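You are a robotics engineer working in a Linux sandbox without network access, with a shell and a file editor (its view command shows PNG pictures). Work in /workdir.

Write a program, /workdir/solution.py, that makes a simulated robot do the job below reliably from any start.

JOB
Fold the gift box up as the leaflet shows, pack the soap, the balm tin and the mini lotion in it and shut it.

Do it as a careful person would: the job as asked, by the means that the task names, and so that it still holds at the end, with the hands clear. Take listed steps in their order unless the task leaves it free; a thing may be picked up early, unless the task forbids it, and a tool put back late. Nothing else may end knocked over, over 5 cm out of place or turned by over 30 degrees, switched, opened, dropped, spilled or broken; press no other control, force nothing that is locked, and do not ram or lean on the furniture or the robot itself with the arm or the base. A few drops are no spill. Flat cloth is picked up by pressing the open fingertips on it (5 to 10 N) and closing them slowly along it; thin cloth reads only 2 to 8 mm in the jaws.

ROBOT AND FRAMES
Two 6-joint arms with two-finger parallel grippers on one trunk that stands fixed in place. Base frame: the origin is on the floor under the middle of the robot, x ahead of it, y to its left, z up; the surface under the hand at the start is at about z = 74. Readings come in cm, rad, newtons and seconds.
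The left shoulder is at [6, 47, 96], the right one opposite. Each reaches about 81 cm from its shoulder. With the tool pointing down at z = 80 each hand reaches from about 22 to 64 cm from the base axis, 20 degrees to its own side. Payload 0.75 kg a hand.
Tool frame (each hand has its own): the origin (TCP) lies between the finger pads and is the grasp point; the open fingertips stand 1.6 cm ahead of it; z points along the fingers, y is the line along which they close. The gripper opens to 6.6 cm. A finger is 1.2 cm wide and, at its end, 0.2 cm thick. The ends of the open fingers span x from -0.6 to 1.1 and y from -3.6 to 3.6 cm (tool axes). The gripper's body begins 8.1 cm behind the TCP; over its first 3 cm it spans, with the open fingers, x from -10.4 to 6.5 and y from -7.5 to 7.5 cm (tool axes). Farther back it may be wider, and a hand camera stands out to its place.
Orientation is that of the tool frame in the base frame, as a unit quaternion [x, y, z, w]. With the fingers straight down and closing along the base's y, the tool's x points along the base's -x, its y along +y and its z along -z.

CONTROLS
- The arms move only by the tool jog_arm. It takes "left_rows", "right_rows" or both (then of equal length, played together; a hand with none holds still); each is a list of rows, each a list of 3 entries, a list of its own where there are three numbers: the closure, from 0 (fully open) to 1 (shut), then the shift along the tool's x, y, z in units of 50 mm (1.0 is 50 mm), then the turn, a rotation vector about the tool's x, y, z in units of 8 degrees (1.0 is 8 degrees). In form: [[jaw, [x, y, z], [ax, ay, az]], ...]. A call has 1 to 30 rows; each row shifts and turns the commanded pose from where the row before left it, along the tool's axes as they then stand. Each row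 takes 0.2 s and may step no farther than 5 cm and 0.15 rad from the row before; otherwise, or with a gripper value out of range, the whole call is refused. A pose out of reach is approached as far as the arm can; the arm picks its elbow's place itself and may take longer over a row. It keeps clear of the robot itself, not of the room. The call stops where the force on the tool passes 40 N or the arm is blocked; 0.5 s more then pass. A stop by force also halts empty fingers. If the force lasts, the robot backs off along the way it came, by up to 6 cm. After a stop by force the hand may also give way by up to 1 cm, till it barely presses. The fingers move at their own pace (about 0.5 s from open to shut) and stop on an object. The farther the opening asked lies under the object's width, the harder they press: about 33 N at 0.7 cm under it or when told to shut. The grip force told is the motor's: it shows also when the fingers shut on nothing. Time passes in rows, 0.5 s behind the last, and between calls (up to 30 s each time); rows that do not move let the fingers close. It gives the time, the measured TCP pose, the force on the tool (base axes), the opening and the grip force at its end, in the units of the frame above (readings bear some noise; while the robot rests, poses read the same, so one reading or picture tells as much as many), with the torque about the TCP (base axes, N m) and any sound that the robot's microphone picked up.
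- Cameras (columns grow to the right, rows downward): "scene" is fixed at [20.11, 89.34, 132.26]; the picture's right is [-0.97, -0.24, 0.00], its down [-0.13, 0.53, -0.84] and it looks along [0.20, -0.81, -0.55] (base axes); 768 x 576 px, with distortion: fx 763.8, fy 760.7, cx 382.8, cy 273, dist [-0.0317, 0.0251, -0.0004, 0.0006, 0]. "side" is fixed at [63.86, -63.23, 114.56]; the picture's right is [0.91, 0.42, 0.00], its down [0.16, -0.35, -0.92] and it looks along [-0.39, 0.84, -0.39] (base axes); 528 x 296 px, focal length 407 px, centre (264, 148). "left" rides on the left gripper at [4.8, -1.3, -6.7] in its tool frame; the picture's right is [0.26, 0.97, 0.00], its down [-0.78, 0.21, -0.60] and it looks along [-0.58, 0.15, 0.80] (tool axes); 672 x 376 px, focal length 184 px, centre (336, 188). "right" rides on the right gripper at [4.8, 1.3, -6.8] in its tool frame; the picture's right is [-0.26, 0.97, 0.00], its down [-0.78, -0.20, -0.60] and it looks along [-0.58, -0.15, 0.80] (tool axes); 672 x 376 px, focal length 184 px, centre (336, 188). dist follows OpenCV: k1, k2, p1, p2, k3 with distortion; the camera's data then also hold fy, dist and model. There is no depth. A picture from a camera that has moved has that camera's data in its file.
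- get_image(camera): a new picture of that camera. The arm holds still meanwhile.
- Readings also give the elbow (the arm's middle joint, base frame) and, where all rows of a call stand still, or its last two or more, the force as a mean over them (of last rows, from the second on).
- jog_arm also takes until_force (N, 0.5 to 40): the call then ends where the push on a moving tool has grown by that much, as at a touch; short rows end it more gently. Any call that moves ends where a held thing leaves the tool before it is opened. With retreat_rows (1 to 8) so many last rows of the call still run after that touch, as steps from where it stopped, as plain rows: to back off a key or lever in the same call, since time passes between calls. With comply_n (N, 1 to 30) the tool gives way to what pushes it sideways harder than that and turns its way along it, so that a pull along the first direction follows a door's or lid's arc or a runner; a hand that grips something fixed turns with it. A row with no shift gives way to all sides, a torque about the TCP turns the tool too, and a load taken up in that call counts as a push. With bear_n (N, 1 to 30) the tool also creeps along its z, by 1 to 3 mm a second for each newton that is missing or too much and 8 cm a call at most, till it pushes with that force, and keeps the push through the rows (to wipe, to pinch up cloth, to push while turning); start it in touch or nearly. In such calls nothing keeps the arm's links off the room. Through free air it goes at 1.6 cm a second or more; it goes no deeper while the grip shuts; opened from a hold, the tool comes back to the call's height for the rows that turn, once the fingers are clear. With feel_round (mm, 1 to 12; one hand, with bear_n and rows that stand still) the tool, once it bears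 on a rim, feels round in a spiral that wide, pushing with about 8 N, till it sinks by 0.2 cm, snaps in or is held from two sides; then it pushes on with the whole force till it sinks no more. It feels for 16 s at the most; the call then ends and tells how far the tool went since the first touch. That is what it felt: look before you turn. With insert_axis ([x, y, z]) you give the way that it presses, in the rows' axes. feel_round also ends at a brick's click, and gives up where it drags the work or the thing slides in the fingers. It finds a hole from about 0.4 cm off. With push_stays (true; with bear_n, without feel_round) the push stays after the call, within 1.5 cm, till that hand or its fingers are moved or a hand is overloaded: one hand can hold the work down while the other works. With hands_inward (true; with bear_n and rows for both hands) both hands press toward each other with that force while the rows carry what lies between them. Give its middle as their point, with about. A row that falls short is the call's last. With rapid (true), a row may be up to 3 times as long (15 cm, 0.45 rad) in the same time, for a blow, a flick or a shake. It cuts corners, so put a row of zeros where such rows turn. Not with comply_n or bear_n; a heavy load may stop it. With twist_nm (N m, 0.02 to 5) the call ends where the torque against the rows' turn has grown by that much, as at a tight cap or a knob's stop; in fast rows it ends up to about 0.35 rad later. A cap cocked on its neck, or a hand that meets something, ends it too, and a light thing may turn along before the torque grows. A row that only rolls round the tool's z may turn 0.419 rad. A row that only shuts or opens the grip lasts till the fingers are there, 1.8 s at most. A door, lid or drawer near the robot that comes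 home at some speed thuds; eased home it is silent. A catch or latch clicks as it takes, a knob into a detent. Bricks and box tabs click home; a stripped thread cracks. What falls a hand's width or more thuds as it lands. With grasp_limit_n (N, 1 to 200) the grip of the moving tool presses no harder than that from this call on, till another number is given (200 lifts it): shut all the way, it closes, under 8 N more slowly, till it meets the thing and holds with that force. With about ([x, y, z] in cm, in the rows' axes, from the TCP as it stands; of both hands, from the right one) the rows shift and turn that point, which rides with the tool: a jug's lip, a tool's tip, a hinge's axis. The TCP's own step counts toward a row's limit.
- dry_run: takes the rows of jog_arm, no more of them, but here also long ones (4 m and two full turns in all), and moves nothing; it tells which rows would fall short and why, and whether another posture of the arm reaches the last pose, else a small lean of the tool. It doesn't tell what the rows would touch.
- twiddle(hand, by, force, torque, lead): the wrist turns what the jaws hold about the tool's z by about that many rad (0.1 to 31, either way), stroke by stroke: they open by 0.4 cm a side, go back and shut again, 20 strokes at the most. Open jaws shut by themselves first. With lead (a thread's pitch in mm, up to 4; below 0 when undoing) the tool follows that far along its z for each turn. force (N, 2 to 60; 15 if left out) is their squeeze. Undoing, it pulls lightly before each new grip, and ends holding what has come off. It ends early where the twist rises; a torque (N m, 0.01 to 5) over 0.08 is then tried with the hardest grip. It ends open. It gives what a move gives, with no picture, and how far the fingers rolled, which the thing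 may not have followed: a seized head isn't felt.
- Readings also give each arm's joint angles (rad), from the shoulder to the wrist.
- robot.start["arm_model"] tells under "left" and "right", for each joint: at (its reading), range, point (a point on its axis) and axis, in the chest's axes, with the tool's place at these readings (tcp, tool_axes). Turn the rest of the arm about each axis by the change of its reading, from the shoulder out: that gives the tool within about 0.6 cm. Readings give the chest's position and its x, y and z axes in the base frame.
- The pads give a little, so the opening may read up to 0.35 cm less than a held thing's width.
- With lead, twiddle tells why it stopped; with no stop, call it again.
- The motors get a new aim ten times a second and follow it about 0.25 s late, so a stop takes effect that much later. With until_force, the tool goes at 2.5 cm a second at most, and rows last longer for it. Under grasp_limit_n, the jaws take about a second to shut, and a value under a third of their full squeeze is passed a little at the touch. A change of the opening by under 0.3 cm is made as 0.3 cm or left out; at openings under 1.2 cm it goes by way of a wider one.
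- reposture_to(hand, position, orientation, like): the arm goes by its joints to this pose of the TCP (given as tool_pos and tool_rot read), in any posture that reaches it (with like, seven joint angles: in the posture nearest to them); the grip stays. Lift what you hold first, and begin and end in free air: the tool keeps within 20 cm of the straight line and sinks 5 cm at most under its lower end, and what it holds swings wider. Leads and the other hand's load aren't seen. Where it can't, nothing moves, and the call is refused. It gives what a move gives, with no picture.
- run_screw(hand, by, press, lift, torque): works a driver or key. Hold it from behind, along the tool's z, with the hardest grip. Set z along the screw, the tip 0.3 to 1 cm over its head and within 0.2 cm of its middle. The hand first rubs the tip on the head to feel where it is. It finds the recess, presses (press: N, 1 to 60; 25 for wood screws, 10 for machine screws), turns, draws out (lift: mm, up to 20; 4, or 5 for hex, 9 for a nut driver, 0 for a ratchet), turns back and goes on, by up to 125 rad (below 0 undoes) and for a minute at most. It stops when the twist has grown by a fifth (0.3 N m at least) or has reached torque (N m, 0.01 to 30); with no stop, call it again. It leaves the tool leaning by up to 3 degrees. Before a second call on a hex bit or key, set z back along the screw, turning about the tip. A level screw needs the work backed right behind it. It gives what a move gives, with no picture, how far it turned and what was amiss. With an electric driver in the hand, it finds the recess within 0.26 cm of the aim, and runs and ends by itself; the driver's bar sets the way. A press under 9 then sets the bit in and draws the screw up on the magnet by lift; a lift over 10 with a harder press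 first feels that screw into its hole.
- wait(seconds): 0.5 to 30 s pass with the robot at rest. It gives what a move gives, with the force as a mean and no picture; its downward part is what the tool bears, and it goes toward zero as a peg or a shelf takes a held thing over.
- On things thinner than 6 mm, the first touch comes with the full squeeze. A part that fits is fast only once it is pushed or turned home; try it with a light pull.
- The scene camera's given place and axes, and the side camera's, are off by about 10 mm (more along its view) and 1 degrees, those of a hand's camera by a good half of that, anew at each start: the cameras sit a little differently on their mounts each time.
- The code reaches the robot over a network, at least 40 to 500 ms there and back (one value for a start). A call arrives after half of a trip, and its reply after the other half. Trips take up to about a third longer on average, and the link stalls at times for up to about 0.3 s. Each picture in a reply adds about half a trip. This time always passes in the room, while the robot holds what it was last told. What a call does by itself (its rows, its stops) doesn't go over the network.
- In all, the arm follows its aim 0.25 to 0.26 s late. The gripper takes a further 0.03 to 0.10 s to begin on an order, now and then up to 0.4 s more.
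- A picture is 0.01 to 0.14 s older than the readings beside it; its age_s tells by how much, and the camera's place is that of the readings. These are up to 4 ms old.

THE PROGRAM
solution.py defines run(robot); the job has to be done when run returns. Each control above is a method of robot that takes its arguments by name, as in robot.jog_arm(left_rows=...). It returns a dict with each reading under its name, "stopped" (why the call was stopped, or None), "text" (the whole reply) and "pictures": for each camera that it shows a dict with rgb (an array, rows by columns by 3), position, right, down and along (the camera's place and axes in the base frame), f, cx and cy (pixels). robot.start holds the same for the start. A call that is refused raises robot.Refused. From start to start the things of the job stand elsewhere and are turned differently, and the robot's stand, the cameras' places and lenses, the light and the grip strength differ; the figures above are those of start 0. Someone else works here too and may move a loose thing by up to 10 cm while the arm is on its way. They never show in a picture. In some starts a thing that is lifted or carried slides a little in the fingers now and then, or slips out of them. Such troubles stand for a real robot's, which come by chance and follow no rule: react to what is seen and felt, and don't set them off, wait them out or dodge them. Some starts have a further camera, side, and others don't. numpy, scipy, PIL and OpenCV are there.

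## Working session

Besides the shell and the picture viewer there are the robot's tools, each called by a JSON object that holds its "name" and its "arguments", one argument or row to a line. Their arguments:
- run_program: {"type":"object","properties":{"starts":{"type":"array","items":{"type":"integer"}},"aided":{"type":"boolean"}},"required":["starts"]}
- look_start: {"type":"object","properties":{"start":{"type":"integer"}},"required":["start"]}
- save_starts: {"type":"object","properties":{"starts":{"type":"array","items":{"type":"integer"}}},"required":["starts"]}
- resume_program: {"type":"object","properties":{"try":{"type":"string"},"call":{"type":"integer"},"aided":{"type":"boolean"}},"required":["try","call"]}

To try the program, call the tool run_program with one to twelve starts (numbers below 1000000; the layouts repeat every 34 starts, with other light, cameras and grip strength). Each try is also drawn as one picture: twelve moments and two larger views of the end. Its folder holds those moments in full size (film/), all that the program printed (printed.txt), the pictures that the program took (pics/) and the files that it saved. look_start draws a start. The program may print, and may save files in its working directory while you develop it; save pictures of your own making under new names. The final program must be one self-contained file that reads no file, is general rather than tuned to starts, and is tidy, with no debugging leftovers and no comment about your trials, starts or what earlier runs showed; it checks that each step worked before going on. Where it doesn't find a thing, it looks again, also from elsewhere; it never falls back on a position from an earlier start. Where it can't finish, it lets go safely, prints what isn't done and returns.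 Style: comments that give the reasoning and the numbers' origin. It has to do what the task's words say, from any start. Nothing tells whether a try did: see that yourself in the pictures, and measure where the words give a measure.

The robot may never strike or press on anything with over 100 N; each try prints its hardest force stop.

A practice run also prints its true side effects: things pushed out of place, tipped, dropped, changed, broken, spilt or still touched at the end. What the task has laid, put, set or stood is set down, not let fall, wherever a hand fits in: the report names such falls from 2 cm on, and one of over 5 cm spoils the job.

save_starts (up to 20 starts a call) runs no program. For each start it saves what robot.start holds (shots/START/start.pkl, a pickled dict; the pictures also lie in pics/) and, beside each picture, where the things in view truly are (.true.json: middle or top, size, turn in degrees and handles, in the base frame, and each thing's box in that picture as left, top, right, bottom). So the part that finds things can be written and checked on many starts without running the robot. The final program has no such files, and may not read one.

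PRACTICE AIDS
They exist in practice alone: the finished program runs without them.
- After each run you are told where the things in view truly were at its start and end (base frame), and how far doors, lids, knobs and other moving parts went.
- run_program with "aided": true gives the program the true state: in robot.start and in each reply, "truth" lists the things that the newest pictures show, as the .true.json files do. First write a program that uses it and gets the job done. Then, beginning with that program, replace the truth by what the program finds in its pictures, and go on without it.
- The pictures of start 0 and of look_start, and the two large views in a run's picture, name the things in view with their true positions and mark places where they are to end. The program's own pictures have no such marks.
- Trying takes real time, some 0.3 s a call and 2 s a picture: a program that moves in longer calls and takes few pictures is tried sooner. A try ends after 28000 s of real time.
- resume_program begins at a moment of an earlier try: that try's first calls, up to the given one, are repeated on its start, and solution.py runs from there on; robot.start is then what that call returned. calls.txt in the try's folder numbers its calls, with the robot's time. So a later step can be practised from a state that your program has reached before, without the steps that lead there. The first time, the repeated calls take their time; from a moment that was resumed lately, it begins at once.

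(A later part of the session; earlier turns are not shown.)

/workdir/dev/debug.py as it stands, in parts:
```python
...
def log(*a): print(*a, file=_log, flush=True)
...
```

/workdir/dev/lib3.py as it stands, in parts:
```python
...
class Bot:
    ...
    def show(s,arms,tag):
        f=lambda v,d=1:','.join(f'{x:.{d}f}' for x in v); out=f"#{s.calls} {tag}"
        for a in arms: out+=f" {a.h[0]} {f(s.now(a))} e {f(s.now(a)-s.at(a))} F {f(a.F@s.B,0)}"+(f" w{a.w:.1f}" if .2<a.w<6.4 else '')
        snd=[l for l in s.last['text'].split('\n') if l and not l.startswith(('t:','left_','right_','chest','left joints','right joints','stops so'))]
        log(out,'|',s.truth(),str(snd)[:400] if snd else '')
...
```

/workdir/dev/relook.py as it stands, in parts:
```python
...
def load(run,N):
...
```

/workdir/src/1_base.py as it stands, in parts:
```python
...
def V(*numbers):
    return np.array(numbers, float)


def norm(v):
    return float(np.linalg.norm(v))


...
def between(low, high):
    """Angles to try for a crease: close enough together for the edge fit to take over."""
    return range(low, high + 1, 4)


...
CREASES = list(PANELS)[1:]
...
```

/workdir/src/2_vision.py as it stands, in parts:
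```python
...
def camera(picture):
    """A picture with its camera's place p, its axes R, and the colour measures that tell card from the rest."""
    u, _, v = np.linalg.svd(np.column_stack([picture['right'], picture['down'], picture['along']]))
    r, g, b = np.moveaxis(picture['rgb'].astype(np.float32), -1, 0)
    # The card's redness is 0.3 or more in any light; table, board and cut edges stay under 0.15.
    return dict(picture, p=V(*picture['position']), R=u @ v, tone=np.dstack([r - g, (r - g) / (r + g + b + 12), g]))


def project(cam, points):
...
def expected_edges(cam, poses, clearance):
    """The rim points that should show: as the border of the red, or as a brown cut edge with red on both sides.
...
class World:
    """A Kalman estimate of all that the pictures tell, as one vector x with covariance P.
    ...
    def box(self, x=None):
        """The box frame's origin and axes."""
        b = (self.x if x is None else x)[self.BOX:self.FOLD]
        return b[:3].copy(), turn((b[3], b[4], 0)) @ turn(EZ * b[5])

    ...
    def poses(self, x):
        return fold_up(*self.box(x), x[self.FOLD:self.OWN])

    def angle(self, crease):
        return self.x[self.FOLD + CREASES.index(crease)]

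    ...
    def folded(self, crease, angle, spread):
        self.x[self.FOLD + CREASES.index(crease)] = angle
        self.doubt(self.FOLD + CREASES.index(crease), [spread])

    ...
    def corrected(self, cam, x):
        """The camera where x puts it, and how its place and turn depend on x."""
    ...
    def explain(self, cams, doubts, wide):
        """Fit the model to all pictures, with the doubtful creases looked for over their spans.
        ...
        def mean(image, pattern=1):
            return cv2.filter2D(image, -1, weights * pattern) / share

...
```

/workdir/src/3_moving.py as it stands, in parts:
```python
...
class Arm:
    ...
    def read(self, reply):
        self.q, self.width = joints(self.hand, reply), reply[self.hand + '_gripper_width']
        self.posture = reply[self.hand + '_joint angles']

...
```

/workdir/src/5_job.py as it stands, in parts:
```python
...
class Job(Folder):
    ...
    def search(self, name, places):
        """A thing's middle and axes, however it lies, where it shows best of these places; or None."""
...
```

```bash
cd /workdir; W=230 dev/ls runs/088_start210 raise_back | cut -c1-230 | head -150
```

```text
== #192 t=442 raise_back
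-- #192 t=442 try: the back wall does not stay folded
#195 pinch<present r -3.8,-6.6,2.6 e 0.2,-0.1,-0.1 F -2,-3,1 w0.84 g33 | -0.0,-0.2,-0.3  
#196 slide<present r -4.1,-6.5,2.8 e -0.1,0.1,0.1 F -1,-5,1 w0.84 g33 | -0.5,-0.1,0.0  
#199 LOOK SLSLSL at 41.6,12.9,5.4  | -0.0,-0.1,-0.4 iw=100 wt=81
#201 act2<raise_back l 0.2,31.1,14.3 e 0.2,0.1,0.3 F 0,-1,2 w0.00 | 0.1,-0.1,-0.4  
#202 act2<raise_back l 0.0,32.0,8.1 e 0.0,-0.0,0.1 F 1,-0,2 w0.00 r -3.6,-7.3,2.4 e 0.1,0.1,-0.2 F 3,4,-3 w0.84 g32 | 0.4,-0.5,-1.4 T19  
#203 act2<raise_back l 0.1,25.2,8.2 e 0.1,0.2,0.2 F 3,1,-1 w0.00 | 0.5,-0.6,-1.4 T19  
#204 act2<raise_back l 0.0,4.3,18.5 e 0.0,0.3,-0.4 F -3,3,1 w0.00 r -3.6,-6.6,2.6 e 0.1,-0.1,0.0 F -1,-5,0 w0.84 g33 | 0.4,-0.3,-1.4 T1 l=11  
#209 LOOK SLSLSL at 41.9,12.9,4.3 bw=39 OFF bw-5 f+6 | 0.0,-0.1,-0.3 bw=45 l=11? wt=81
== #209 t=488 fold_lid_tabs
-- #209 t=488 try: the far wing does not stay folded
#210 slide<present r -3.7,-6.4,2.6 e 0.1,0.1,0.1 F 4,2,-2 w0.84 g33 | -0.1,-0.0,0.0 T15 bw=45?  
#213 LOOK SLSLSL at 43.0,12.9,15.0 bw=43 f=26 OFF f+25 | 0.0,-0.2,-1.0 T15 bw=44 iw=100 wt=81
#216 bend<act2 l 10.8,17.1,9.8 e 0.0,0.1,-0.1 F 6,-2,0 w5.30 | 0.0,-0.2,-1.0 T15 bw=44?  
#217 bend<act2 l 10.8,17.0,10.0 e -0.0,0.0,0.1 F 4,-1,-0 w0.19 | 0.0,-0.2,-1.0 T15 bw=44?  
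#218 bend<act2 l 6.1,16.3,10.8 e 0.2,0.2,-0.0 F 4,-3,1 w0.19 | 0.1,-0.2,-2.0 T14 bw=44? gw=146 f=-21  
#220 bend<act2 l 8.2,16.3,20.7 e -0.1,-0.0,-0.3 F -4,3,-3 w2.33 | 0.1,-0.3,-2.0 T14 bw=43 f=-9  
#223 LOOK SLSLSl! at 43.1,12.8,14.3 OFF f+61 | 0.0,-0.2,-1.3 T14 bw=43? f=-9 wt=81
-- #223 t=538 try: the near wing does not stay folded
#227 bend<act2 l -10.9,17.3,9.6 e -0.2,0.2,-0.1 F 0,3,1 w5.30 | 0.0,-0.1,-0.3 T15 bw=43? f=-9  
#228 bend<act2 l -10.7,17.0,9.7 e 0.0,-0.1,-0.0 F -1,2,-0 w0.19 | 0.1,-0.1,-0.3 T15 bw=43? f=-9  
#229 bend<act2 l -6.0,16.5,10.4 e -0.1,0.3,-0.3 F -2,-0,2 w0.22 | -0.1,-0.0,0.7 T15 bw=38 f=-22 l=4 nw=147  
#231 bend<act2 l -7.5,17.1,20.9 e 0.9,0.6,-0.1 F -1,1,-2 w2.33 | 0.1,-0.1,-0.3 T15 bw=39 f=-10 l=4?  
#235 LOOK SLSLSl! at 43.1,12.9,14.5 OFF f+90 | 0.1,-0.2,-0.5 T15 bw=39? f=-10 wt=81
== #235 t=596 pack
-- #235 t=596 pack soap
-- #235 t=596 try: the box does not stay in place
#236 slide<act2 r -3.4,-6.9,2.7 e 0.5,-0.1,0.8 F -2,-6,5 w0.84 g33 | 0.6,-0.3,-1.0 bw=40 f=-10?  
#237 act2<stand_box r -7.0,-6.7,8.9 e -0.1,0.1,-0.1 F 1,2,-3 w2.64 | 0.6,-0.3,-1.0 bw=39 f=-10?  
#240 LOOK SLSLSL at 39.6,17.1,14.7 bw=46 l=-15 f=67 gw=85 OFF bw+7 l-15 f+77 | -0.0,0.1,-0.7 bw=39 f=-10 iw=99 wt=80
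#242 sweep<read_labels r -7.9,-23.7,20.8 e 0.1,0.1,-0.2 F 4,2,0 | -0.0,0.1,-0.7 bw=39 f=-10  
#243 FIND soap right span 26 z 74.8 40.9,-23.2,74.8 yaw 122 | 40.5,-23.2,75.9 yaw 122.0 T0
#246 sweep<bare_spot r -6.5,-18.0,21.4 e -0.1,-0.0,0.4 F -5,-4,-2 | -0.0,0.1,-0.7 bw=39 f=-10  
#248 sweep<bare_spot r -6.4,-18.1,20.8 e -0.0,-0.1,-0.3 F 4,4,0 | -0.0,0.1,-0.7 bw=39 f=-10  
#252 FIND soap right span 1.2 z 74.8 40.9,-23.2,74.8 yaw 122 | 40.5,-23.2,75.9 yaw 122.0 T0
#255 grasp<carry r -9.0,-39.4,1.4 e -0.0,-0.1,-0.2 F -0,-1,2 w4.71 | -0.0,0.1,-0.7 bw=39 f=-10  
#256 lift_to<carry r -8.7,-13.8,4.9 e -0.3,0.1,-0.2 F -5,-4,0 w4.71 | -0.0,0.1,-0.7 bw=39? f=-10  
#259 set_down<carry r -8.2,-13.9,1.2 e 0.2,0.1,0.5 F -4,-5,8 w4.71 | -0.0,0.1,-0.7 bw=39? f=-10  
#260 set_down<carry r -8.2,-13.9,10.1 e 0.3,-0.0,0.1 F 1,0,-2 w5.61 | -0.0,0.1,-0.7 bw=39? f=-10  
#261 FIND soap right span 1.2 z 74.0 35.0,1.6,74.0 yaw 147 | 34.8,1.5,75.1 yaw 145.0 T0
#266 FIND soap left span 1.2 z 74.0 34.9,1.5,74.0 yaw 146 | 34.8,1.5,75.1 yaw 145.0 T0
#271 grasp<carry l -8.4,-13.8,0.4 e 0.0,0.1,-0.3 F -0,-1,3 w4.71 | -0.0,0.1,-0.5 bw=39 f=-10?  
#272 lift_to<carry l -3.1,-1.2,6.6 e 0.1,0.1,-0.3 F 1,-4,-2 w4.71 | -0.0,0.1,-0.5 bw=39 f=-10?  
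#275 set_down<carry l -3.3,-1.1,0.7 e -0.1,0.3,-0.3 F -1,-0,2 w4.71 | -0.0,0.1,-0.5 bw=39 f=-10?  
#276 set_down<carry l -3.0,-1.3,9.9 e 0.2,0.1,-0.1 F -0,0,-3 w5.61 | -0.0,0.0,-0.5 bw=39 f=-10?  
#279 FIND soap left span 1.2 z 74.3 37.0,15.1,74.3 yaw 16 | 36.9,15.2,75.4 yaw -165.0 T0
-- #279 t=667 pack tin
#281 sweep<read_labels r -8.1,-23.8,21.0 e -0.1,-0.1,0.0 F -4,-2,-1 | -0.0,0.1,-0.8 bw=39 f=-10  
#282 FIND tin right span 26 z 74.8 48.4,-18.4,74.8 yaw -8 | 48.0,-18.5,75.8 yaw 106.0 T0
#285 sweep<bare_spot r -6.4,-18.0,21.2 e 0.0,-0.1,0.2 F -5,-4,-1 | -0.0,0.1,-0.8 bw=39 f=-10  
#287 sweep<bare_spot r -6.4,-17.9,20.9 e 0.0,-0.0,-0.1 F 4,4,1 | -0.0,0.1,-0.8 bw=39 f=-10  
#291 FIND tin right span 1.2 z 74.8 48.3,-18.4,74.8 yaw -8 | 48.0,-18.5,75.8 yaw 106.0 T0
#294 grasp<carry r -0.8,-36.2,1.3 e -0.2,0.2,-0.2 F 1,0,4 w4.71 | -0.0,0.1,-0.8 bw=39 f=-10  
#295 lift_to<carry r -8.9,-13.4,5.0 e -0.5,0.4,0.0 F -3,-5,1 w4.71 | -0.0,0.1,-0.8 bw=39? f=-10  
#298 set_down<carry r -8.3,-13.9,0.6 e 0.1,-0.1,-0.1 F -1,-0,4 w4.71 | -0.0,0.1,-0.8 bw=39? f=-10  
#299 set_down<carry r -8.3,-13.9,9.7 e 0.2,-0.1,-0.3 F 0,0,-2 w5.61 | -0.0,0.1,-0.8 bw=39? f=-10  
#300 FIND tin right span 1.2 z 74.0 35.3,1.5,74.0 yaw -8 | 35.0,1.5,75.0 yaw 131.0 T0
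#304 FIND tin left span 1.2 z 74.0 35.2,1.3,74.0 yaw -8 | 35.0,1.5,75.0 yaw 131.0 T0
#309 grasp<carry l -8.2,-14.0,0.6 e 0.1,0.0,-0.1 F 1,-3,7 w4.68 | -0.1,0.1,-0.7 bw=39 f=-10?  
#310 lift_to<carry l 4.6,-1.2,6.8 e 0.2,0.2,-0.1 F 3,-5,-1 w4.68 | -0.1,0.1,-0.7 bw=39 f=-10?  
#313 set_down<carry l 4.3,-1.1,0.8 e -0.1,0.2,-0.1 F -4,5,3 w4.68 | -0.1,0.1,-0.7 bw=39 f=-10?  
#314 set_down<carry l 4.5,-1.6,10.0 e 0.1,-0.3,-0.0 F -0,1,-2 w5.58 | -0.1,0.0,-0.7 bw=39 f=-10?  
#317 FIND tin left span 1.2 z 74.3 44.2,16.7,74.3 yaw -8 | 44.1,16.7,75.3 yaw -155.0 T0
-- #317 t=721 pack lotion
#319 sweep<read_labels r -8.1,-23.9,20.9 e -0.2,-0.3,-0.1 F -3,-2,-0 | -0.1,0.1,-0.5 bw=39 f=-10  
#320 FIND lotion right span 26 z 74.8 56.2,-15.5,74.8 yaw 292 | 56.4,-15.7,75.9 yaw -159.0 T0
#323 sweep<bare_spot r -6.4,-17.6,21.3 e -0.1,0.2,0.3 F -5,-4,-1 | -0.1,0.1,-0.5 bw=39 f=-10  
#325 sweep<bare_spot r -6.4,-17.8,20.8 e -0.0,-0.0,-0.2 F 5,5,-0 | -0.1,0.1,-0.5 bw=39 f=-10  
#329 FIND lotion right span 1.2 z 74.8 56.7,-15.4,74.8 yaw 292 | 56.4,-15.7,75.9 yaw -159.0 T0
#332 grasp<carry r 8.4,-35.6,1.2 e 0.1,-0.1,-0.3 F -1,-1,0 w3.56 | -0.1,0.1,-0.5 bw=39 f=-10  
#333 lift_to<carry r -8.7,-13.3,4.8 e -0.3,0.4,-0.2 F 5,4,-2 w3.56 | -0.1,0.1,-0.5 bw=39? f=-10  
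#336 set_down<carry r -8.5,-13.8,0.4 e -0.1,-0.1,-0.2 F -0,0,3 w3.56 | -0.1,0.1,-0.5 bw=39? f=-10  
#337 set_down<carry r -8.4,-14.0,9.7 e -0.0,-0.3,-0.3 F -0,0,-2 w4.50 | -0.1,0.1,-0.5 bw=39? f=-10  
#338 FIND lotion right span 1.2 z 74.0 34.7,1.3,74.0 yaw 318 | 34.6,1.3,75.1 yaw -132.0 T0
#343 FIND lotion left span 1.2 z 74.0 34.6,1.2,74.0 yaw 318 | 34.6,1.3,75.1 yaw -132.0 T0
#348 grasp<carry l -8.8,-13.8,0.6 e 0.0,0.1,-0.1 F 0,-0,5 w3.60 | -0.1,0.1,-0.3 bw=39 f=-10?  
#349 lift_to<carry l 0.6,3.9,6.8 e 0.1,0.2,-0.0 F 3,-4,-2 w3.60 | -0.1,0.1,-0.3 bw=39 f=-10?  
#352 set_down<carry l 0.3,3.9,0.9 e -0.2,0.2,-0.1 F -3,6,6 w3.60 | -0.0,0.0,-0.3 bw=39 f=-10?  
#353 set_down<carry l 0.6,3.4,10.0 e 0.1,-0.3,0.0 F 0,1,-3 w4.50 | -0.0,0.0,-0.3 bw=39 f=-10?  
#356 FIND lotion left span 1.2 z 74.3 39.1,20.6,74.3 yaw 14 | 39.2,20.6,75.4 yaw -75.0 T0
#357 pack<run l -0.1,1.5,14.0 e -0.1,-0.5,0.0 F -0,1,-2 | -0.1,0.1,-0.4 bw=39 f=-10?  
#358 FIND soap left span 1.2 z 74.3 37.1,14.5,74.3 yaw 12 | 37.1,14.3,75.4 yaw -169.0 T0
#358 FIND tin left span 1.2 z 74.3 44.2,16.6,74.3 yaw -8 | 44.2,16.6,75.3 yaw -155.0 T0
#358 FIND lotion left span 1.2 z 74.3 39.1,20.4,74.3 yaw 14 | 39.2,20.6,75.4 yaw -75.0 T0
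== #358 t=790 shut
#362 LOOK SLSLSL at 39.8,16.8,14.4 bw=50 l=-21 f=14 gw=85 OFF bw+10 l-20 f+24 | -0.1,0.1,-0.4 bw=39 f=-10 iw=99? wt=80
-- #362 t=795 try: the lid is not shut
#365 lower_lid<act2 l 0.1,20.9,7.6 e 0.1,-0.2,0.0 F 1,-0,1 | -0.1,0.1,-0.4 bw=40 f=-10  
#368 lower_lid<act2 r -0.3,-6.4,5.1 e -0.3,0.1,0.1 F -8,-5,23 w0.00 | -0.1,0.1,-0.4 bw=40? f=-10  
#369 lower_lid<act2 l -0.1,2.7,8.0 e -0.1,-0.2,-0.2 F -1,2,5 r -0.3,-6.3,5.0 e -0.3,0.2,0.1 F -5,-5,23 w0.00 | 0.0,0.1,-0.4 bw=90 f=-8 l=55  
#370 lower_lid<act2 r 0.1,-10.0,6.9 e 0.1,0.0,-0.1 F 5,4,-2 w0.00 | 0.0,0.1,-0.4 bw=90 f=-8 l=56  
#371 tuck_flap<act2 l -0.1,2.5,7.5 e -0.1,-0.2,-0.2 F -3,2,4 r 0.0,-11.1,10.7 e 0.0,-0.1,-0.3 F 4,3,-2 w0.00 | 0.0,0.1,-0.4 bw=90 f=-8 l=61  
#372 tuck_flap<act2 r 0.3,-6.8,13.8 e 0.3,-0.4,0.4 F -5,-5,2 w0.00 | 0.0,0.2,-0.4 bw=90 f=-12 l=63  
#373 tuck_flap<act2 l 0.2,2.6,7.3 e 0.2,-0.0,-0.4 F 1,5,-0 r -0.5,-4.0,8.4 e -0.5,0.5,-0.1 F -6,-10,4 w0.00 | 0.5,0.5,1.6 bw=86 f=-7 l=82  
#374 tuck_flap<act2 l -0.6,1.7,6.2 e -0.6,-0.3,-0.2 F -2,2,2 r -2.2,-2.5,6.8 e -2.2,2.9,0.5 F 5,4,-1 w0.00 | 0.3,0.1,3.6 bw=90 f=-7 l=86  
#375 tuck_flap<act2 l -0.6,1.9,5.9 e -0.6,-0.1,-0.4 F -3,1,1 r -0.4,-3.0,8.9 e -0.4,0.5,-0.1 F -6,-4,1 w0.00 | 0.3,0.1,3.6 bw=89 f=-7 l=81  
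#376 tuck_flap<act2 r -0.3,-3.2,7.9 e -0.3,0.6,0.1 F -0,-0,2 w0.00 | 0.3,0.1,3.6 bw=89 f=-7 l=81  
#377 press_lid<act2 l -0.1,3.0,7.9 e -0.1,-0.1,0.1 F 3,-2,-3 r -0.1,-3.9,5.5 e -0.1,0.5,0.4 F 1,1,2 w0.00 | 0.3,0.1,3.6 bw=90 f=-7 l=88  
#378 press_lid<act2 r -0.2,-3.8,5.3 e -0.2,0.5,0.3 F 1,0,6 w0.00 | 0.3,0.1,3.6 bw=90 f=-8 l=88  
#380 press_lid<act2 l -0.3,5.9,13.8 e -0.3,0.2,-0.2 F -1,-1,-2 r -0.4,-3.5,11.7 e -0.3,0.4,-0.3 F 0,1,-2 w0.00 | 0.3,0.1,3.6 bw=84 f=-9 l=69  
#384 LOOK s!l!SLSL at 40.1,16.8,18.7 bw=49 l=55 OFF f+86 | -0.0,0.1,-0.7 bw=51 f=-8 l=53 wt=80
-- #384 t=852 try: the lid is not shut
#387 lower_lid<act2 l 0.2,9.2,15.6 e 0.2,-0.0,0.2 F 1,-1,1 | -0.0,0.1,-0.7 bw=51 f=-8 l=53  
#390 lower_lid<act2 r -0.1,-6.5,5.0 e -0.1,0.0,0.1 F -9,-8,22 w0.00 | -0.0,0.2,-0.7 bw=51 f=-8 l=53  
#391 lower_lid<act2 l 0.9,3.3,12.0 e 0.9,0.4,3.8 F -0,1,2 r 0.6,-7.1,4.9 e 0.6,-0.6,-0.1 F -3,-2,2 w0.00 | 1.0,0.0,-2.7 bw=66 f=-8 l=60 stopped in row 20 (left hand): the force on the tool passed its limit at 40 N (the readings ar
#392 let_go<shut l 1.2,3.4,12.1 e 0.3,0.2,0.1 F 1,0,-1 | 1.0,0.0,-3.7 bw=66 f=-8 l=60  
#393 let_go<shut l 0.9,9.5,20.0 e 0.1,0.2,-0.0 F -0,0,-3 | 1.0,0.0,-3.7 bw=66? f=-8 l=53  
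#395 let_go<shut r 0.9,-6.8,6.0 e 0.3,0.4,1.1 F 3,2,-3 w1.46 g0 | 0.8,-0.1,-4.7 bw=66? f=-8 l=53  
#396 let_go<shut r 0.3,-9.7,14.0 e 0.4,0.5,2.0 F -0,1,-2 w2.64 | 0.8,-0.1,-4.7 bw=66? f=-8 l=53  
#401 LOOK SLSLSL at 41.0,16.6,14.9 bw=52 l=53 OFF f+64 | -0.1,0.1,-0.9 bw=51 f=-8 l=53 wt=80
-- #401 t=891 try: the lid is not shut
#404 lower_lid<act2 l 0.1,9.1,15.7 e 0.1,0.0,0.1 F 1,-0,1 | -0.1,0.1,-0.9 bw=51 f=-8 l=53  
#407 lower_lid<act2 r 0.1,-6.6,4.8 e 0.1,-0.1,-0.1 F -3,-4,19 w0.00 | -0.1,0.2,-0.9 bw=51 f=-8 l=53  
#408 lower_lid<act2 l 0.9,3.5,12.1 e 0.9,0.6,3.9 F 0,1,3 r 0.5,-7.0,4.8 e 0.5,-0.5,-0.1 F -2,-3,2 w0.00 | 0.7,0.1,-2.9 bw=65 gw=85 f=-8 l=61 nw=85 stopped in row 20 (left hand): the force on the tool passed its limit at 40 N (the 
#409 let_go<shut l 1.0,3.4,12.4 e 0.1,-0.1,0.3 F 1,-0,-2 | 0.7,0.1,-2.9 bw=65 gw=85 f=-8 l=60 nw=85  
#410 let_go<shut l 0.6,9.5,20.5 e -0.2,-0.1,0.5 F -0,-1,-2 | 0.8,0.1,-2.9 bw=65? gw=85 f=-8 l=53 nw=85  
#412 let_go<shut r 1.0,-6.7,5.9 e 0.5,0.3,1.1 F 1,1,-1 w1.52 | 0.7,0.2,-2.9 bw=65? gw=85 f=-8 l=53 nw=85  
#413 let_go<shut r 0.3,-9.8,14.0 e 0.6,0.3,2.0 F 1,0,-1 w2.60 | 0.7,0.2,-2.9 bw=65? gw=85 f=-8 l=53 nw=85  
#418 LOOK SLSLSL at 41.8,16.6,12.2 bw=51 l=53 OFF f+64 nw+5 | -0.1,0.2,-0.2 bw=51 gw=85 f=-8 l=53 nw=85 wt=80
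-- #418 t=930 try: the lid is not shut
#421 lower_lid<act2 l 0.1,9.0,15.7 e 0.1,-0.0,0.1 F 0,1,2 | -0.1,0.2,-0.2 bw=51 gw=85 f=-8 l=53 nw=85  
#424 lower_lid<act2 r -0.3,-6.5,4.9 e -0.3,0.0,-0.0 F -6,-4,23 w0.00 | -0.1,0.2,-0.2 bw=51 gw=85 f=-8 l=53 nw=85  
#425 lower_lid<act2 l 1.1,3.6,11.9 e 1.1,0.8,3.7 F -1,1,2 r 0.4,-7.0,4.9 e 0.4,-0.5,-0.0 F -2,-3,2 w0.00 | 0.9,-0.0,-4.2 bw=65 gw=84 f=-8 l=61 nw=84 stopped in row 20 (left hand): the force on the tool passed its limit at 40 N (th
#426 let_go<shut l 1.2,3.6,12.2 e 0.1,-0.0,0.3 F -1,0,-2 | 0.9,-0.0,-4.2 bw=64 gw=84 f=-8 l=60 nw=84  
#427 let_go<shut l 0.9,9.8,20.5 e -0.1,0.1,0.5 F -0,0,-3 | 0.9,-0.0,-3.2 bw=64? gw=84 f=-8 l=53 nw=84  
#429 let_go<shut r 0.6,-7.0,5.5 e 0.2,0.0,0.6 F -0,-0,-2 w1.52 | 0.8,-0.0,-4.2 bw=64? gw=84 f=-8 l=53 nw=84  
#430 let_go<shut r 0.2,-10.0,13.8 e 0.5,0.0,1.8 F 3,1,-2 w2.60 | 0.8,-0.0,-4.2 bw=64? gw=84 f=-8 l=53 nw=84  
#435 LOOK SLSLSL at 42.7,16.5,8.9 bw=51 l=53 OFF f+64 nw+6 | -0.1,0.1,-0.9 bw=51 gw=84 f=-8 l=53 nw=84 wt=80
STOPPED shut Stuck('the lid is not shut') ['run:2146', 'shut:2021', '_repeat:2113', 'repeat:1052']
#436 let_go<run l -1.5,12.3,25.0 e 0.0,-0.0,0.2 F -1,1,0 | -0.1,0.1,-0.9 bw=51 gw=84 f=-8 l=53 nw=84  
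#437 let_go<run l -1.5,12.3,25.0 e 0.0,-0.0,0.2 F -1,0,0 | -0.1,0.1,-0.9 bw=51 gw=84 f=-8 l=53 nw=84  
#439 let_go<run r -16.6,-36.4,23.9 e 0.0,0.1,0.0 F -0,-1,1 w4.12 | -0.1,0.1,-0.9 bw=51 gw=84 f=-8 l=53 nw=84  
#440 let_go<run r -16.6,-36.4,23.9 e 0.0,0.1,0.0 F -1,-0,0 w4.12 | -0.1,0.1,-0.9 bw=51 gw=84 f=-8 l=53 nw=84  
```

```bash
cd /workdir; cat dev/q/ex1.py; ls dev/q dev; ls runs | tail -15; du -sh runs
```

```text
import sys,pickle,numpy as np
sys.path.insert(0,'/workdir')
import glob
exec(''.join(open(f).read() for f in sorted(glob.glob('/workdir/src/*.py'))))
for f in sys.argv[1:]:
    S=pickle.load(open(f,'rb')); W=World.__new__(World); W.x,W.P,W.mount,W.calibrating=S['x'].copy(),S['P'].copy(),S['mount'],False
    cams=[dict(c,tone=camera(c)['tone']) for c in S['cams']]
    for c,a in zip(Job.FRONT_CREASES,Job.SPRUNG): W.folded(c,a,5)
    ok=W.explain(cams,{Job.FRONT_CREASES: (Job.SPRUNG, Job.LOCKED), 'inner_wall': between(0, 112), 'front_wall': between(30, 96)},S['wide'])
    print(f,ok,[round(W.angle(c)) for c in Job.FRONT_CREASES],[S['T'][c]['now'] for c in Job.FRONT_CREASES])
dev:
L
a4.py
a5.py
a6.py
a7.py
a8.py
cal1.py
cal2.py
camfit.py
debug.py
e1.py
e10.py
e11.py
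e12.py
e13.py
e14.py
e15.py
e16.py
e17.py
e18.py
e19.py
e2.py
e20.py
e21.py
e22.py
e23.py
e24.py
e25.py
e26.py
e27.py
e28.py
e3.py
e4.py
e5.py
e6.py
e7.py
e8.py
e9.py
geom.py
geom2.py
goods.py
grid.py
gtest.py
kin.py
leaf.py
leaflets.json
lg
lib0.py
lib1.py
lib2.py
lib3.py
ls
mall
maps.py
mini.py
mk
mk.sh
mk2.sh
mock.py
mock2.py
msum.py
opt.py
p2.py
p3.py
p4.py
p5.py
p6.py
p7.py
pk
prim.py
q
relook.py
sim.py
src_after_slip
src_before_slip
sum
t
vis.py
x_b.py
x_c.py
x_draw.py
x_drop.py
x_f.py
x_lotion.py
x_nudge.py
x_pry.py
x_push.py
x_slip.py
x_tip.py

dev/q:
body.py
cover.py
crop.py
ev.py
ex1.py
gs.py
hue.py
pry.py
reach.py
scat.py
vm.py
083_start200
084_start207
085_start207
086_start207
087_start207
088_start200
088_start204
088_start207
088_start210
088_start211
088_start212
088_start213
088_start214
088_start215
088_start216
8.3G	runs
```

```bash
cd /workdir; df -h . | tail -1; cat > dev/q/show.py <<'E'
"""show.py ex*.pkl ... : replay explain and draw the model on the pictures -> /tmp/show.png"""
import sys,pickle,numpy as np,glob
exec(''.join(open(f).read() for f in sorted(glob.glob('/workdir/src/*.py'))))
rows=[]
for f in sys.argv[1:]:
    S=pickle.load(open(f,'rb')); W=World.__new__(World); W.x,W.P,W.mount,W.calibrating=S['x'].copy(),S['P'].copy(),S['mount'],False
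    cams=[dict(c,tone=camera(c)['tone']) for c in S['cams']]
    before={c:round(W.angle(c)) for c in ('back_wall','lid','flap')}
    ok=W.explain(cams,S['doubts'],S['wide'])
    print(f,ok,before,{c:(round(W.angle(c)),S['T'][c]['now']) for c in ('back_wall','lid','flap')})
    ims=[]
    for c in cams:
        W.x[W.OWN:]=0
        c=W.corrected(c,W.x)[0]; o=project(c,W.box()[0]+W.box()[1]@V(0,8,7)); k=3 if c['name']=='scene' else 2
        h=int(260/k); x0,y0=int(np.clip(o[0]-h,0,c['rgb'].shape[1]-2*h)),int(np.clip(o[1]-h,0,c['rgb'].shape[0]-2*h))
        im=cv2.resize(c['rgb'][y0:y0+2*h,x0:x0+2*h,::-1],None,fx=k,fy=k,interpolation=cv2.INTER_CUBIC)
        i,p,uv,n,line=expected_edges(c,W.poses(W.x),3)
        for (u,v),l in zip(uv,line): cv2.circle(im,(int((u-x0+.5)*k),int((v-y0+.5)*k)),1,(255,255,0) if l else (0,255,255),-1)
        ims.append(cv2.resize(im,(520,520)))
    rows.append(np.hstack(ims))
cv2.imwrite('/tmp/show.png',np.vstack(rows))
E
python3 dev/q/show.py runs/088_start210/ex{209,213,223}.pkl
```

```text
/dev/vda        252G  9.9G   72G  13% /
runs/088_start210/ex209.pkl True {'back_wall': -1, 'lid': -1, 'flap': 2} {'back_wall': (39, 44.7), 'lid': (7, 10.9), 'flap': (7, 1.4)}
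runs/088_start210/ex213.pkl True {'back_wall': 39, 'lid': 7, 'flap': 7} {'back_wall': (43, 44.2), 'lid': (1, 0.5), 'flap': (26, 1.4)}
runs/088_start210/ex223.pkl True {'back_wall': 43, 'lid': 1, 'flap': 26} {'back_wall': (43, 43.4), 'lid': (0, 0.1), 'flap': (52, -9.0)}
```

View /tmp/show.png

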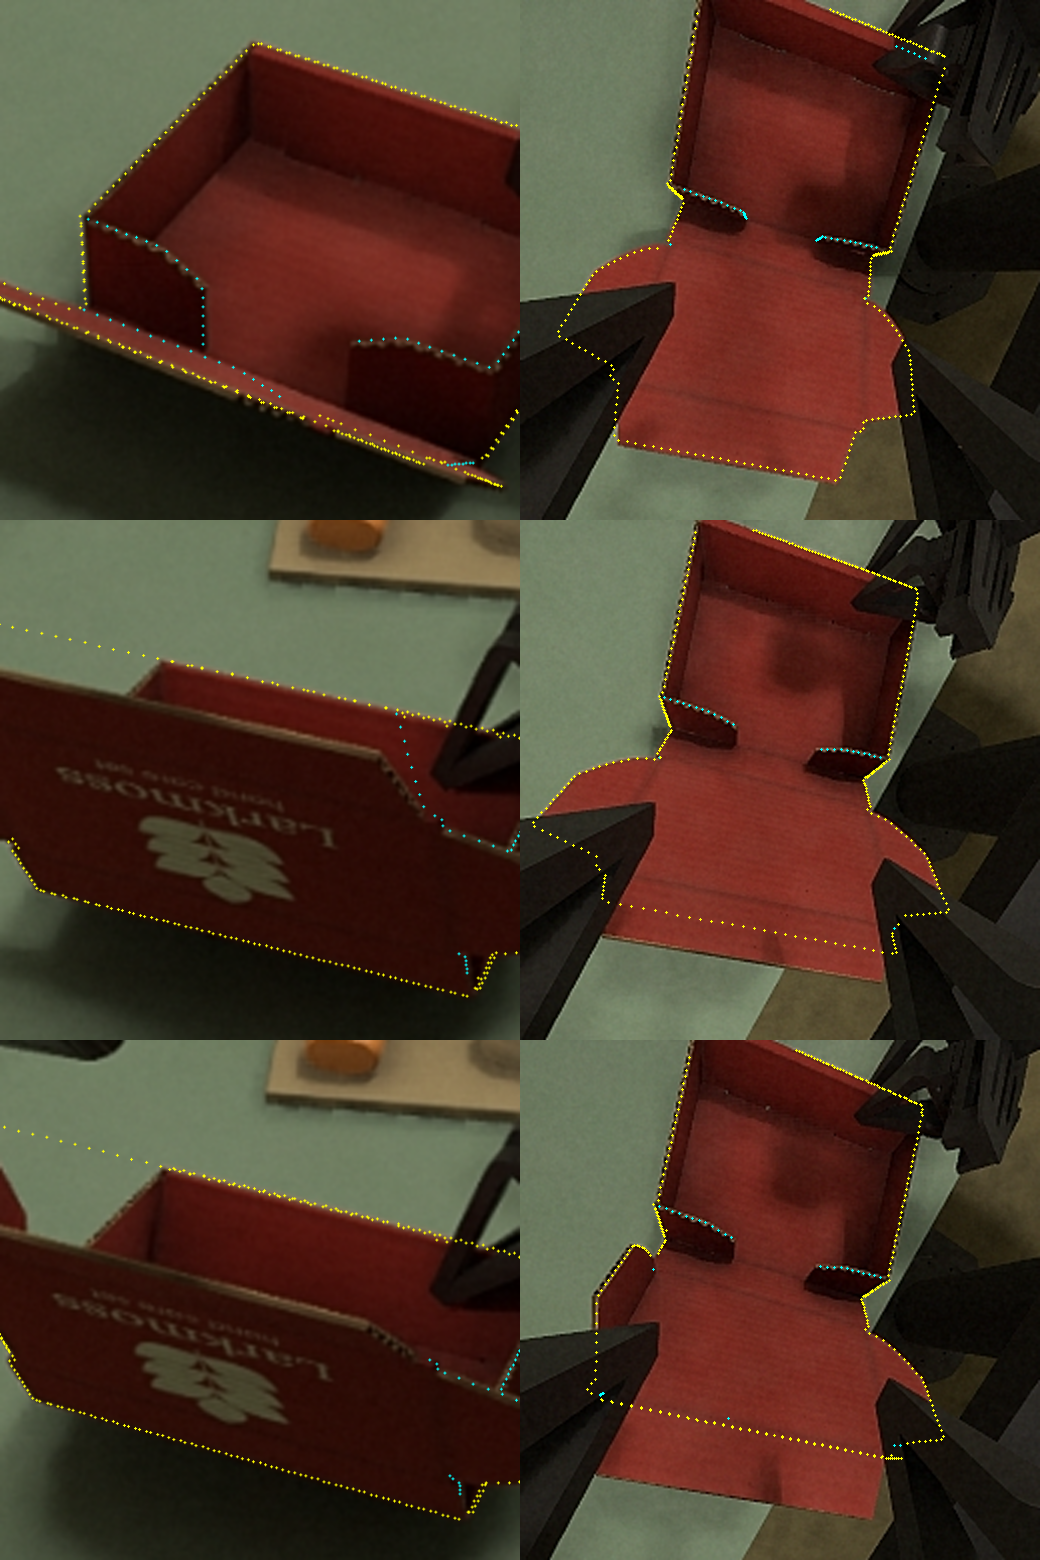

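```bash
cd /workdir; cat > dev/q/lidfit.py <<'E'
"""replay the lid looks with variants"""
import sys,pickle,numpy as np,glob,re
exec(''.join(open(f).read() for f in sorted(glob.glob('/workdir/src/*.py'))))
C=('back_wall','lid','flap')
res={}
for r in sorted(glob.glob('runs/088*')):
    L=open(r+'/log.txt').read(); n0=int(re.search(r'== #(\d+) t=\d+ raise_back',L)[1]); n1=int(re.search(r'== #(\d+) t=\d+ shut',L)[1])
    looks=[int(n) for n in re.findall(r'#(\d+) LOOK',L) if n0+10<int(n)<n1+8]
    for n in looks:
        S=pickle.load(open(f'{r}/ex{n}.pkl','rb')); T=[S['T'][c]['now'] for c in C]; out=f"{r[-3:]} #{n} true {T} "
        cams=[dict(c,tone=camera(c)['tone']) for c in S['cams']]
        for v in ('old','new','newrev'):
            W=World.__new__(World); W.x,W.P,W.mount,W.calibrating=S['x'].copy(),S['P'].copy(),S['mount'],False
            d=dict(S['doubts'])
            if v!='old':
                if T[2]<20 and W.angle('flap')>10: W.folded('flap',0,4); W.folded('lid',0,4)
                d={**d,'flap':d.get('flap',between(-14,6) if T[2]<20 else between(40,76))}
            ok=W.explain(cams[::-1] if v=='newrev' else cams,d,S['wide'])
            e=[W.angle(c)-t for c,t in zip(C,T)]; res.setdefault(v,[]).append(e)
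            out+=f" {v}{'' if ok else '!'} "+','.join(f'{a:+.0f}' for a in e)
        if max(np.abs(res[v][-1]).max() for v in res)>4: print(out)
for v,e in res.items(): print(v,len(e),np.abs(e).mean(0).round(1),np.abs(e).max(0).round(1))
E
time python3 dev/q/lidfit.py
```

```text
200 #207 true [44.3, 9.4, 1.4]  old -0,-10,+2 new -0,-10,+2 newrev -0,-10,+2
200 #211 true [43.8, 0.5, 1.4]  old -0,-3,+7 new -1,-2,+6 newrev -1,-1,+2
200 #221 true [42.4, 0.5, -9.0]  old -0,-2,+2 new +1,-4,+8 newrev +0,-2,+4
204 #237 true [44.7, 10.7, 1.4]  old -3,-6,+5 new -4,-5,+5 newrev -1,-10,+0
207 #207 true [44.8, 11.7, 1.4]  old +0,-13,+2 new +0,-13,+2 newrev +0,-14,+3
207 #233 true [41.5, -0.1, -7.4]  old -6,+8,-10 new -11,+2,-1 newrev -1,+2,-3
210 #209 true [44.7, 10.9, 1.4]  old -5,-4,+6 new -0,-11,-1 newrev -0,-10,+0
210 #213 true [44.2, 0.5, 1.4]  old -1,+1,+25 new -1,+1,-1 newrev -1,+1,-1
210 #223 true [43.4, 0.1, -9.0]  old +0,-1,+61 new -0,-0,-1 newrev -0,-1,-1
210 #235 true [39.4, -0.3, -9.7]  old -0,-0,+90 new -0,-0,-2 newrev -0,-0,-2
210 #240 true [39.4, -0.3, -9.7]  old +7,-15,+77 new +1,-2,-1 newrev +1,-1,-1
210 #362 true [39.4, -0.5, -9.7]  old +10,-20,+24 new +0,-0,-1 newrev +0,-1,-1
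211 #196 true [44.3, 9.4, 1.4]  old -0,-10,+1 new -0,-10,+2 newrev +0,-10,+2
212 #204 true [44.8, 10.9, 1.4]  old -2,-8,-4 new -2,-8,-3 newrev -1,-9,-2
212 #218 true [43.7, 0.1, -9.4]  old -2,+1,+5 new -2,+1,+5 newrev -1,+1,-1
212 #234 true [41.7, 0.8, -9.5]  old +1,-3,+2 new +1,-4,+4 newrev +2,-5,+7
213 #249 true [44.5, 10.0, 1.4]  old -0,-10,-1 new -0,-10,-0 newrev +0,-10,+1
214 #214 true [44.7, 10.4, 1.4]  old -6,-2,+7 new -6,-2,+7 newrev -0,-10,-1
215 #233 true [44.8, 11.8, 1.4]  old -1,-12,+2 new -1,-11,+1 newrev -0,-12,+2
216 #199 true [44.8, 11.0, 1.4]  old +0,-11,+1 new -0,-11,-0 newrev +0,-12,+2
old 80 [1.3 2.4 5.2] [10.3 20.1 90. ]
new 80 [1.1 2.1 1.5] [10.8 13.3  7.7]
newrev 80 [0.8 2.2 1.3] [ 4.  13.6  6.5]
real	2m21.298s
user	2m21.168s
sys	0m0.120s
```

```bash
cd /workdir; cat > dev/q/allfit.py <<'E'
"""replay all looks with variants: allfit.py PREFIX part"""
import sys,pickle,numpy as np,glob,re
exec(''.join(open(f).read() for f in sorted(glob.glob('/workdir/src/*.py'))))
cv2.setNumThreads(1)
res={}
for r in sorted(glob.glob('runs/'+sys.argv[1]+'*'))[int(sys.argv[2])::2]:
    L=open(r+'/log.txt').read(); n0=int(re.search(r'== #(\d+) t=\d+ raise_back',L)[1])
    looks=[int(n) for n in re.findall(r'#(\d+) LOOK',L) if int(n)<n0+10]
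    for n in looks:
        try: S=pickle.load(open(f'{r}/ex{n}.pkl','rb'))
        except: continue
        T=S['T']; out=f"{r[-3:]} #{n} {list(S['doubts'])[:1]}"
        cams=[dict(c,tone=camera(c)['tone']) for c in S['cams']]; worst=0
        for v in ('old','rev'):
            W=World.__new__(World); W.x,W.P,W.mount,W.calibrating=S['x'].copy(),S['P'].copy(),S['mount'],False
            ok=W.explain(cams[::-1] if v=='rev' else cams,S['doubts'],S['wide'])
            b=T['gift_box']; eb=V(*b['centre'][:2],b['yaw'])-V(*W.box()[0][:2],W.yaw)-S['t0']
            e={c:W.angle(c)-T[c]['now'] for c in CREASES if c in T and not T[c].get('old')}
            k=max(e,key=lambda c:abs(e[c])); res.setdefault(v,[]).append([norm(eb[:2]),abs(eb[2]),abs(e[k]),not ok]); worst=max(worst,abs(e[k])/7,norm(eb[:2])/0.6,1.1*(not ok))
            out+=f" | {v}{'' if ok else '!'} {norm(eb[:2]):.1f} {eb[2]:.1f} {k} {e[k]:+.0f}"
        if worst>1: print(out)
for v,e in res.items(): print(v,len(e),np.mean(e,0).round(2),np.max(e,0).round(1))
E
export OMP_NUM_THREADS=1; python3 dev/q/allfit.py 088 0 > /tmp/a0 & python3 dev/q/allfit.py 088 1 > /tmp/a1; wait; cat /tmp/a0 /tmp/a1
```

```text
200 #83 ['far_side'] | old 0.1 0.0 far_side +1 | rev 0.1 0.1 far_front_ear +14
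200 #112 ['near_side'] | old 0.1 0.0 near_back_ear +2 | rev 0.2 0.0 near_front_ear +11
211 #82 ['far_side'] | old 0.1 0.2 far_front_ear +1 | rev 0.1 0.2 far_front_ear +11
211 #116 ['far_back_ear'] | old 0.1 -0.1 near_front_ear +12 | rev 0.2 -0.1 near_front_ear +12
211 #125 ['near_back_ear'] | old 0.1 -0.1 near_front_ear +12 | rev 0.1 -0.2 near_front_ear +12
213 #146 ['near_side'] | old 0.1 -0.6 near_front_ear +13 | rev 0.1 -0.7 near_front_ear +13
213 #155 [] | old 0.1 -1.0 near_front_ear +13 | rev 0.1 -0.9 near_front_ear +13
213 #168 ['far_back_ear'] | old 0.2 -0.9 near_front_ear +13 | rev 0.1 -0.8 near_front_ear +13
213 #177 ['near_back_ear'] | old 0.1 -0.4 near_front_ear +13 | rev 0.1 -0.4 near_front_ear +13
old 87 [0.1  0.33 2.28 0.  ] [ 0.2  1.1 13.   0. ]
rev 87 [0.11 0.33 2.77 0.  ] [ 0.2  1.1 13.9  0. ]
204 #142 ['near_side'] | old 0.2 -0.7 near_front_ear +6 | rev 0.2 -0.8 near_front_ear +7
210 #114 ['near_side'] | old 0.0 -1.0 near_back_ear +1 | rev 0.0 -0.9 near_front_ear +14
214 #104 ['near_side'] | old 0.0 0.1 far_front_ear +1 | rev 0.1 -0.0 near_front_ear +8
216 #105 ['near_side'] | old 0.1 -0.2 near_back_ear +12 | rev 0.1 -0.3 near_back_ear +8
216 #119 ['far_back_ear'] | old 0.1 -0.4 near_front_ear +7 | rev 0.1 -0.4 near_front_ear +7
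old 81 [0.09 0.36 1.52 0.  ] [ 0.3  1.  11.7  0. ]
rev 81 [0.09 0.36 1.77 0.  ] [ 0.3  1.  13.5  0. ]
```

```bash
cd /workdir; grep -h "LOOK" runs/08[0-8]*/log.txt | grep -E "(fs|ns)=(8|9)[0-9] " | grep -oE "\| .*" | grep -oE "(fbe|nbe|ffe|nfe)=-?[0-9]+" | awk -F= '$2<30{print $2}' | sort -n | uniq -c | tr '\n' ' '; echo; grep -h "LOOK" runs/08[0-8]*/log.txt | grep -oE "\| .*" | grep -oE " f=-?[0-9]+" | awk -F= '{print $2}' | sort -n | uniq -c | tr -s ' \n' ' '
```

```text
      6 -12      18 -11      26 -10      52 -9      44 -8      19 -7      45 -6      10 -5       4 -4 
 3 -12 9 -11 10 -10 11 -9 16 -8 3 -7 2 -6 3 -4 3 56 4 57 18 58 28 59 12 60 1 85 5 86 9 87 1 88 1 89 1 90 
```

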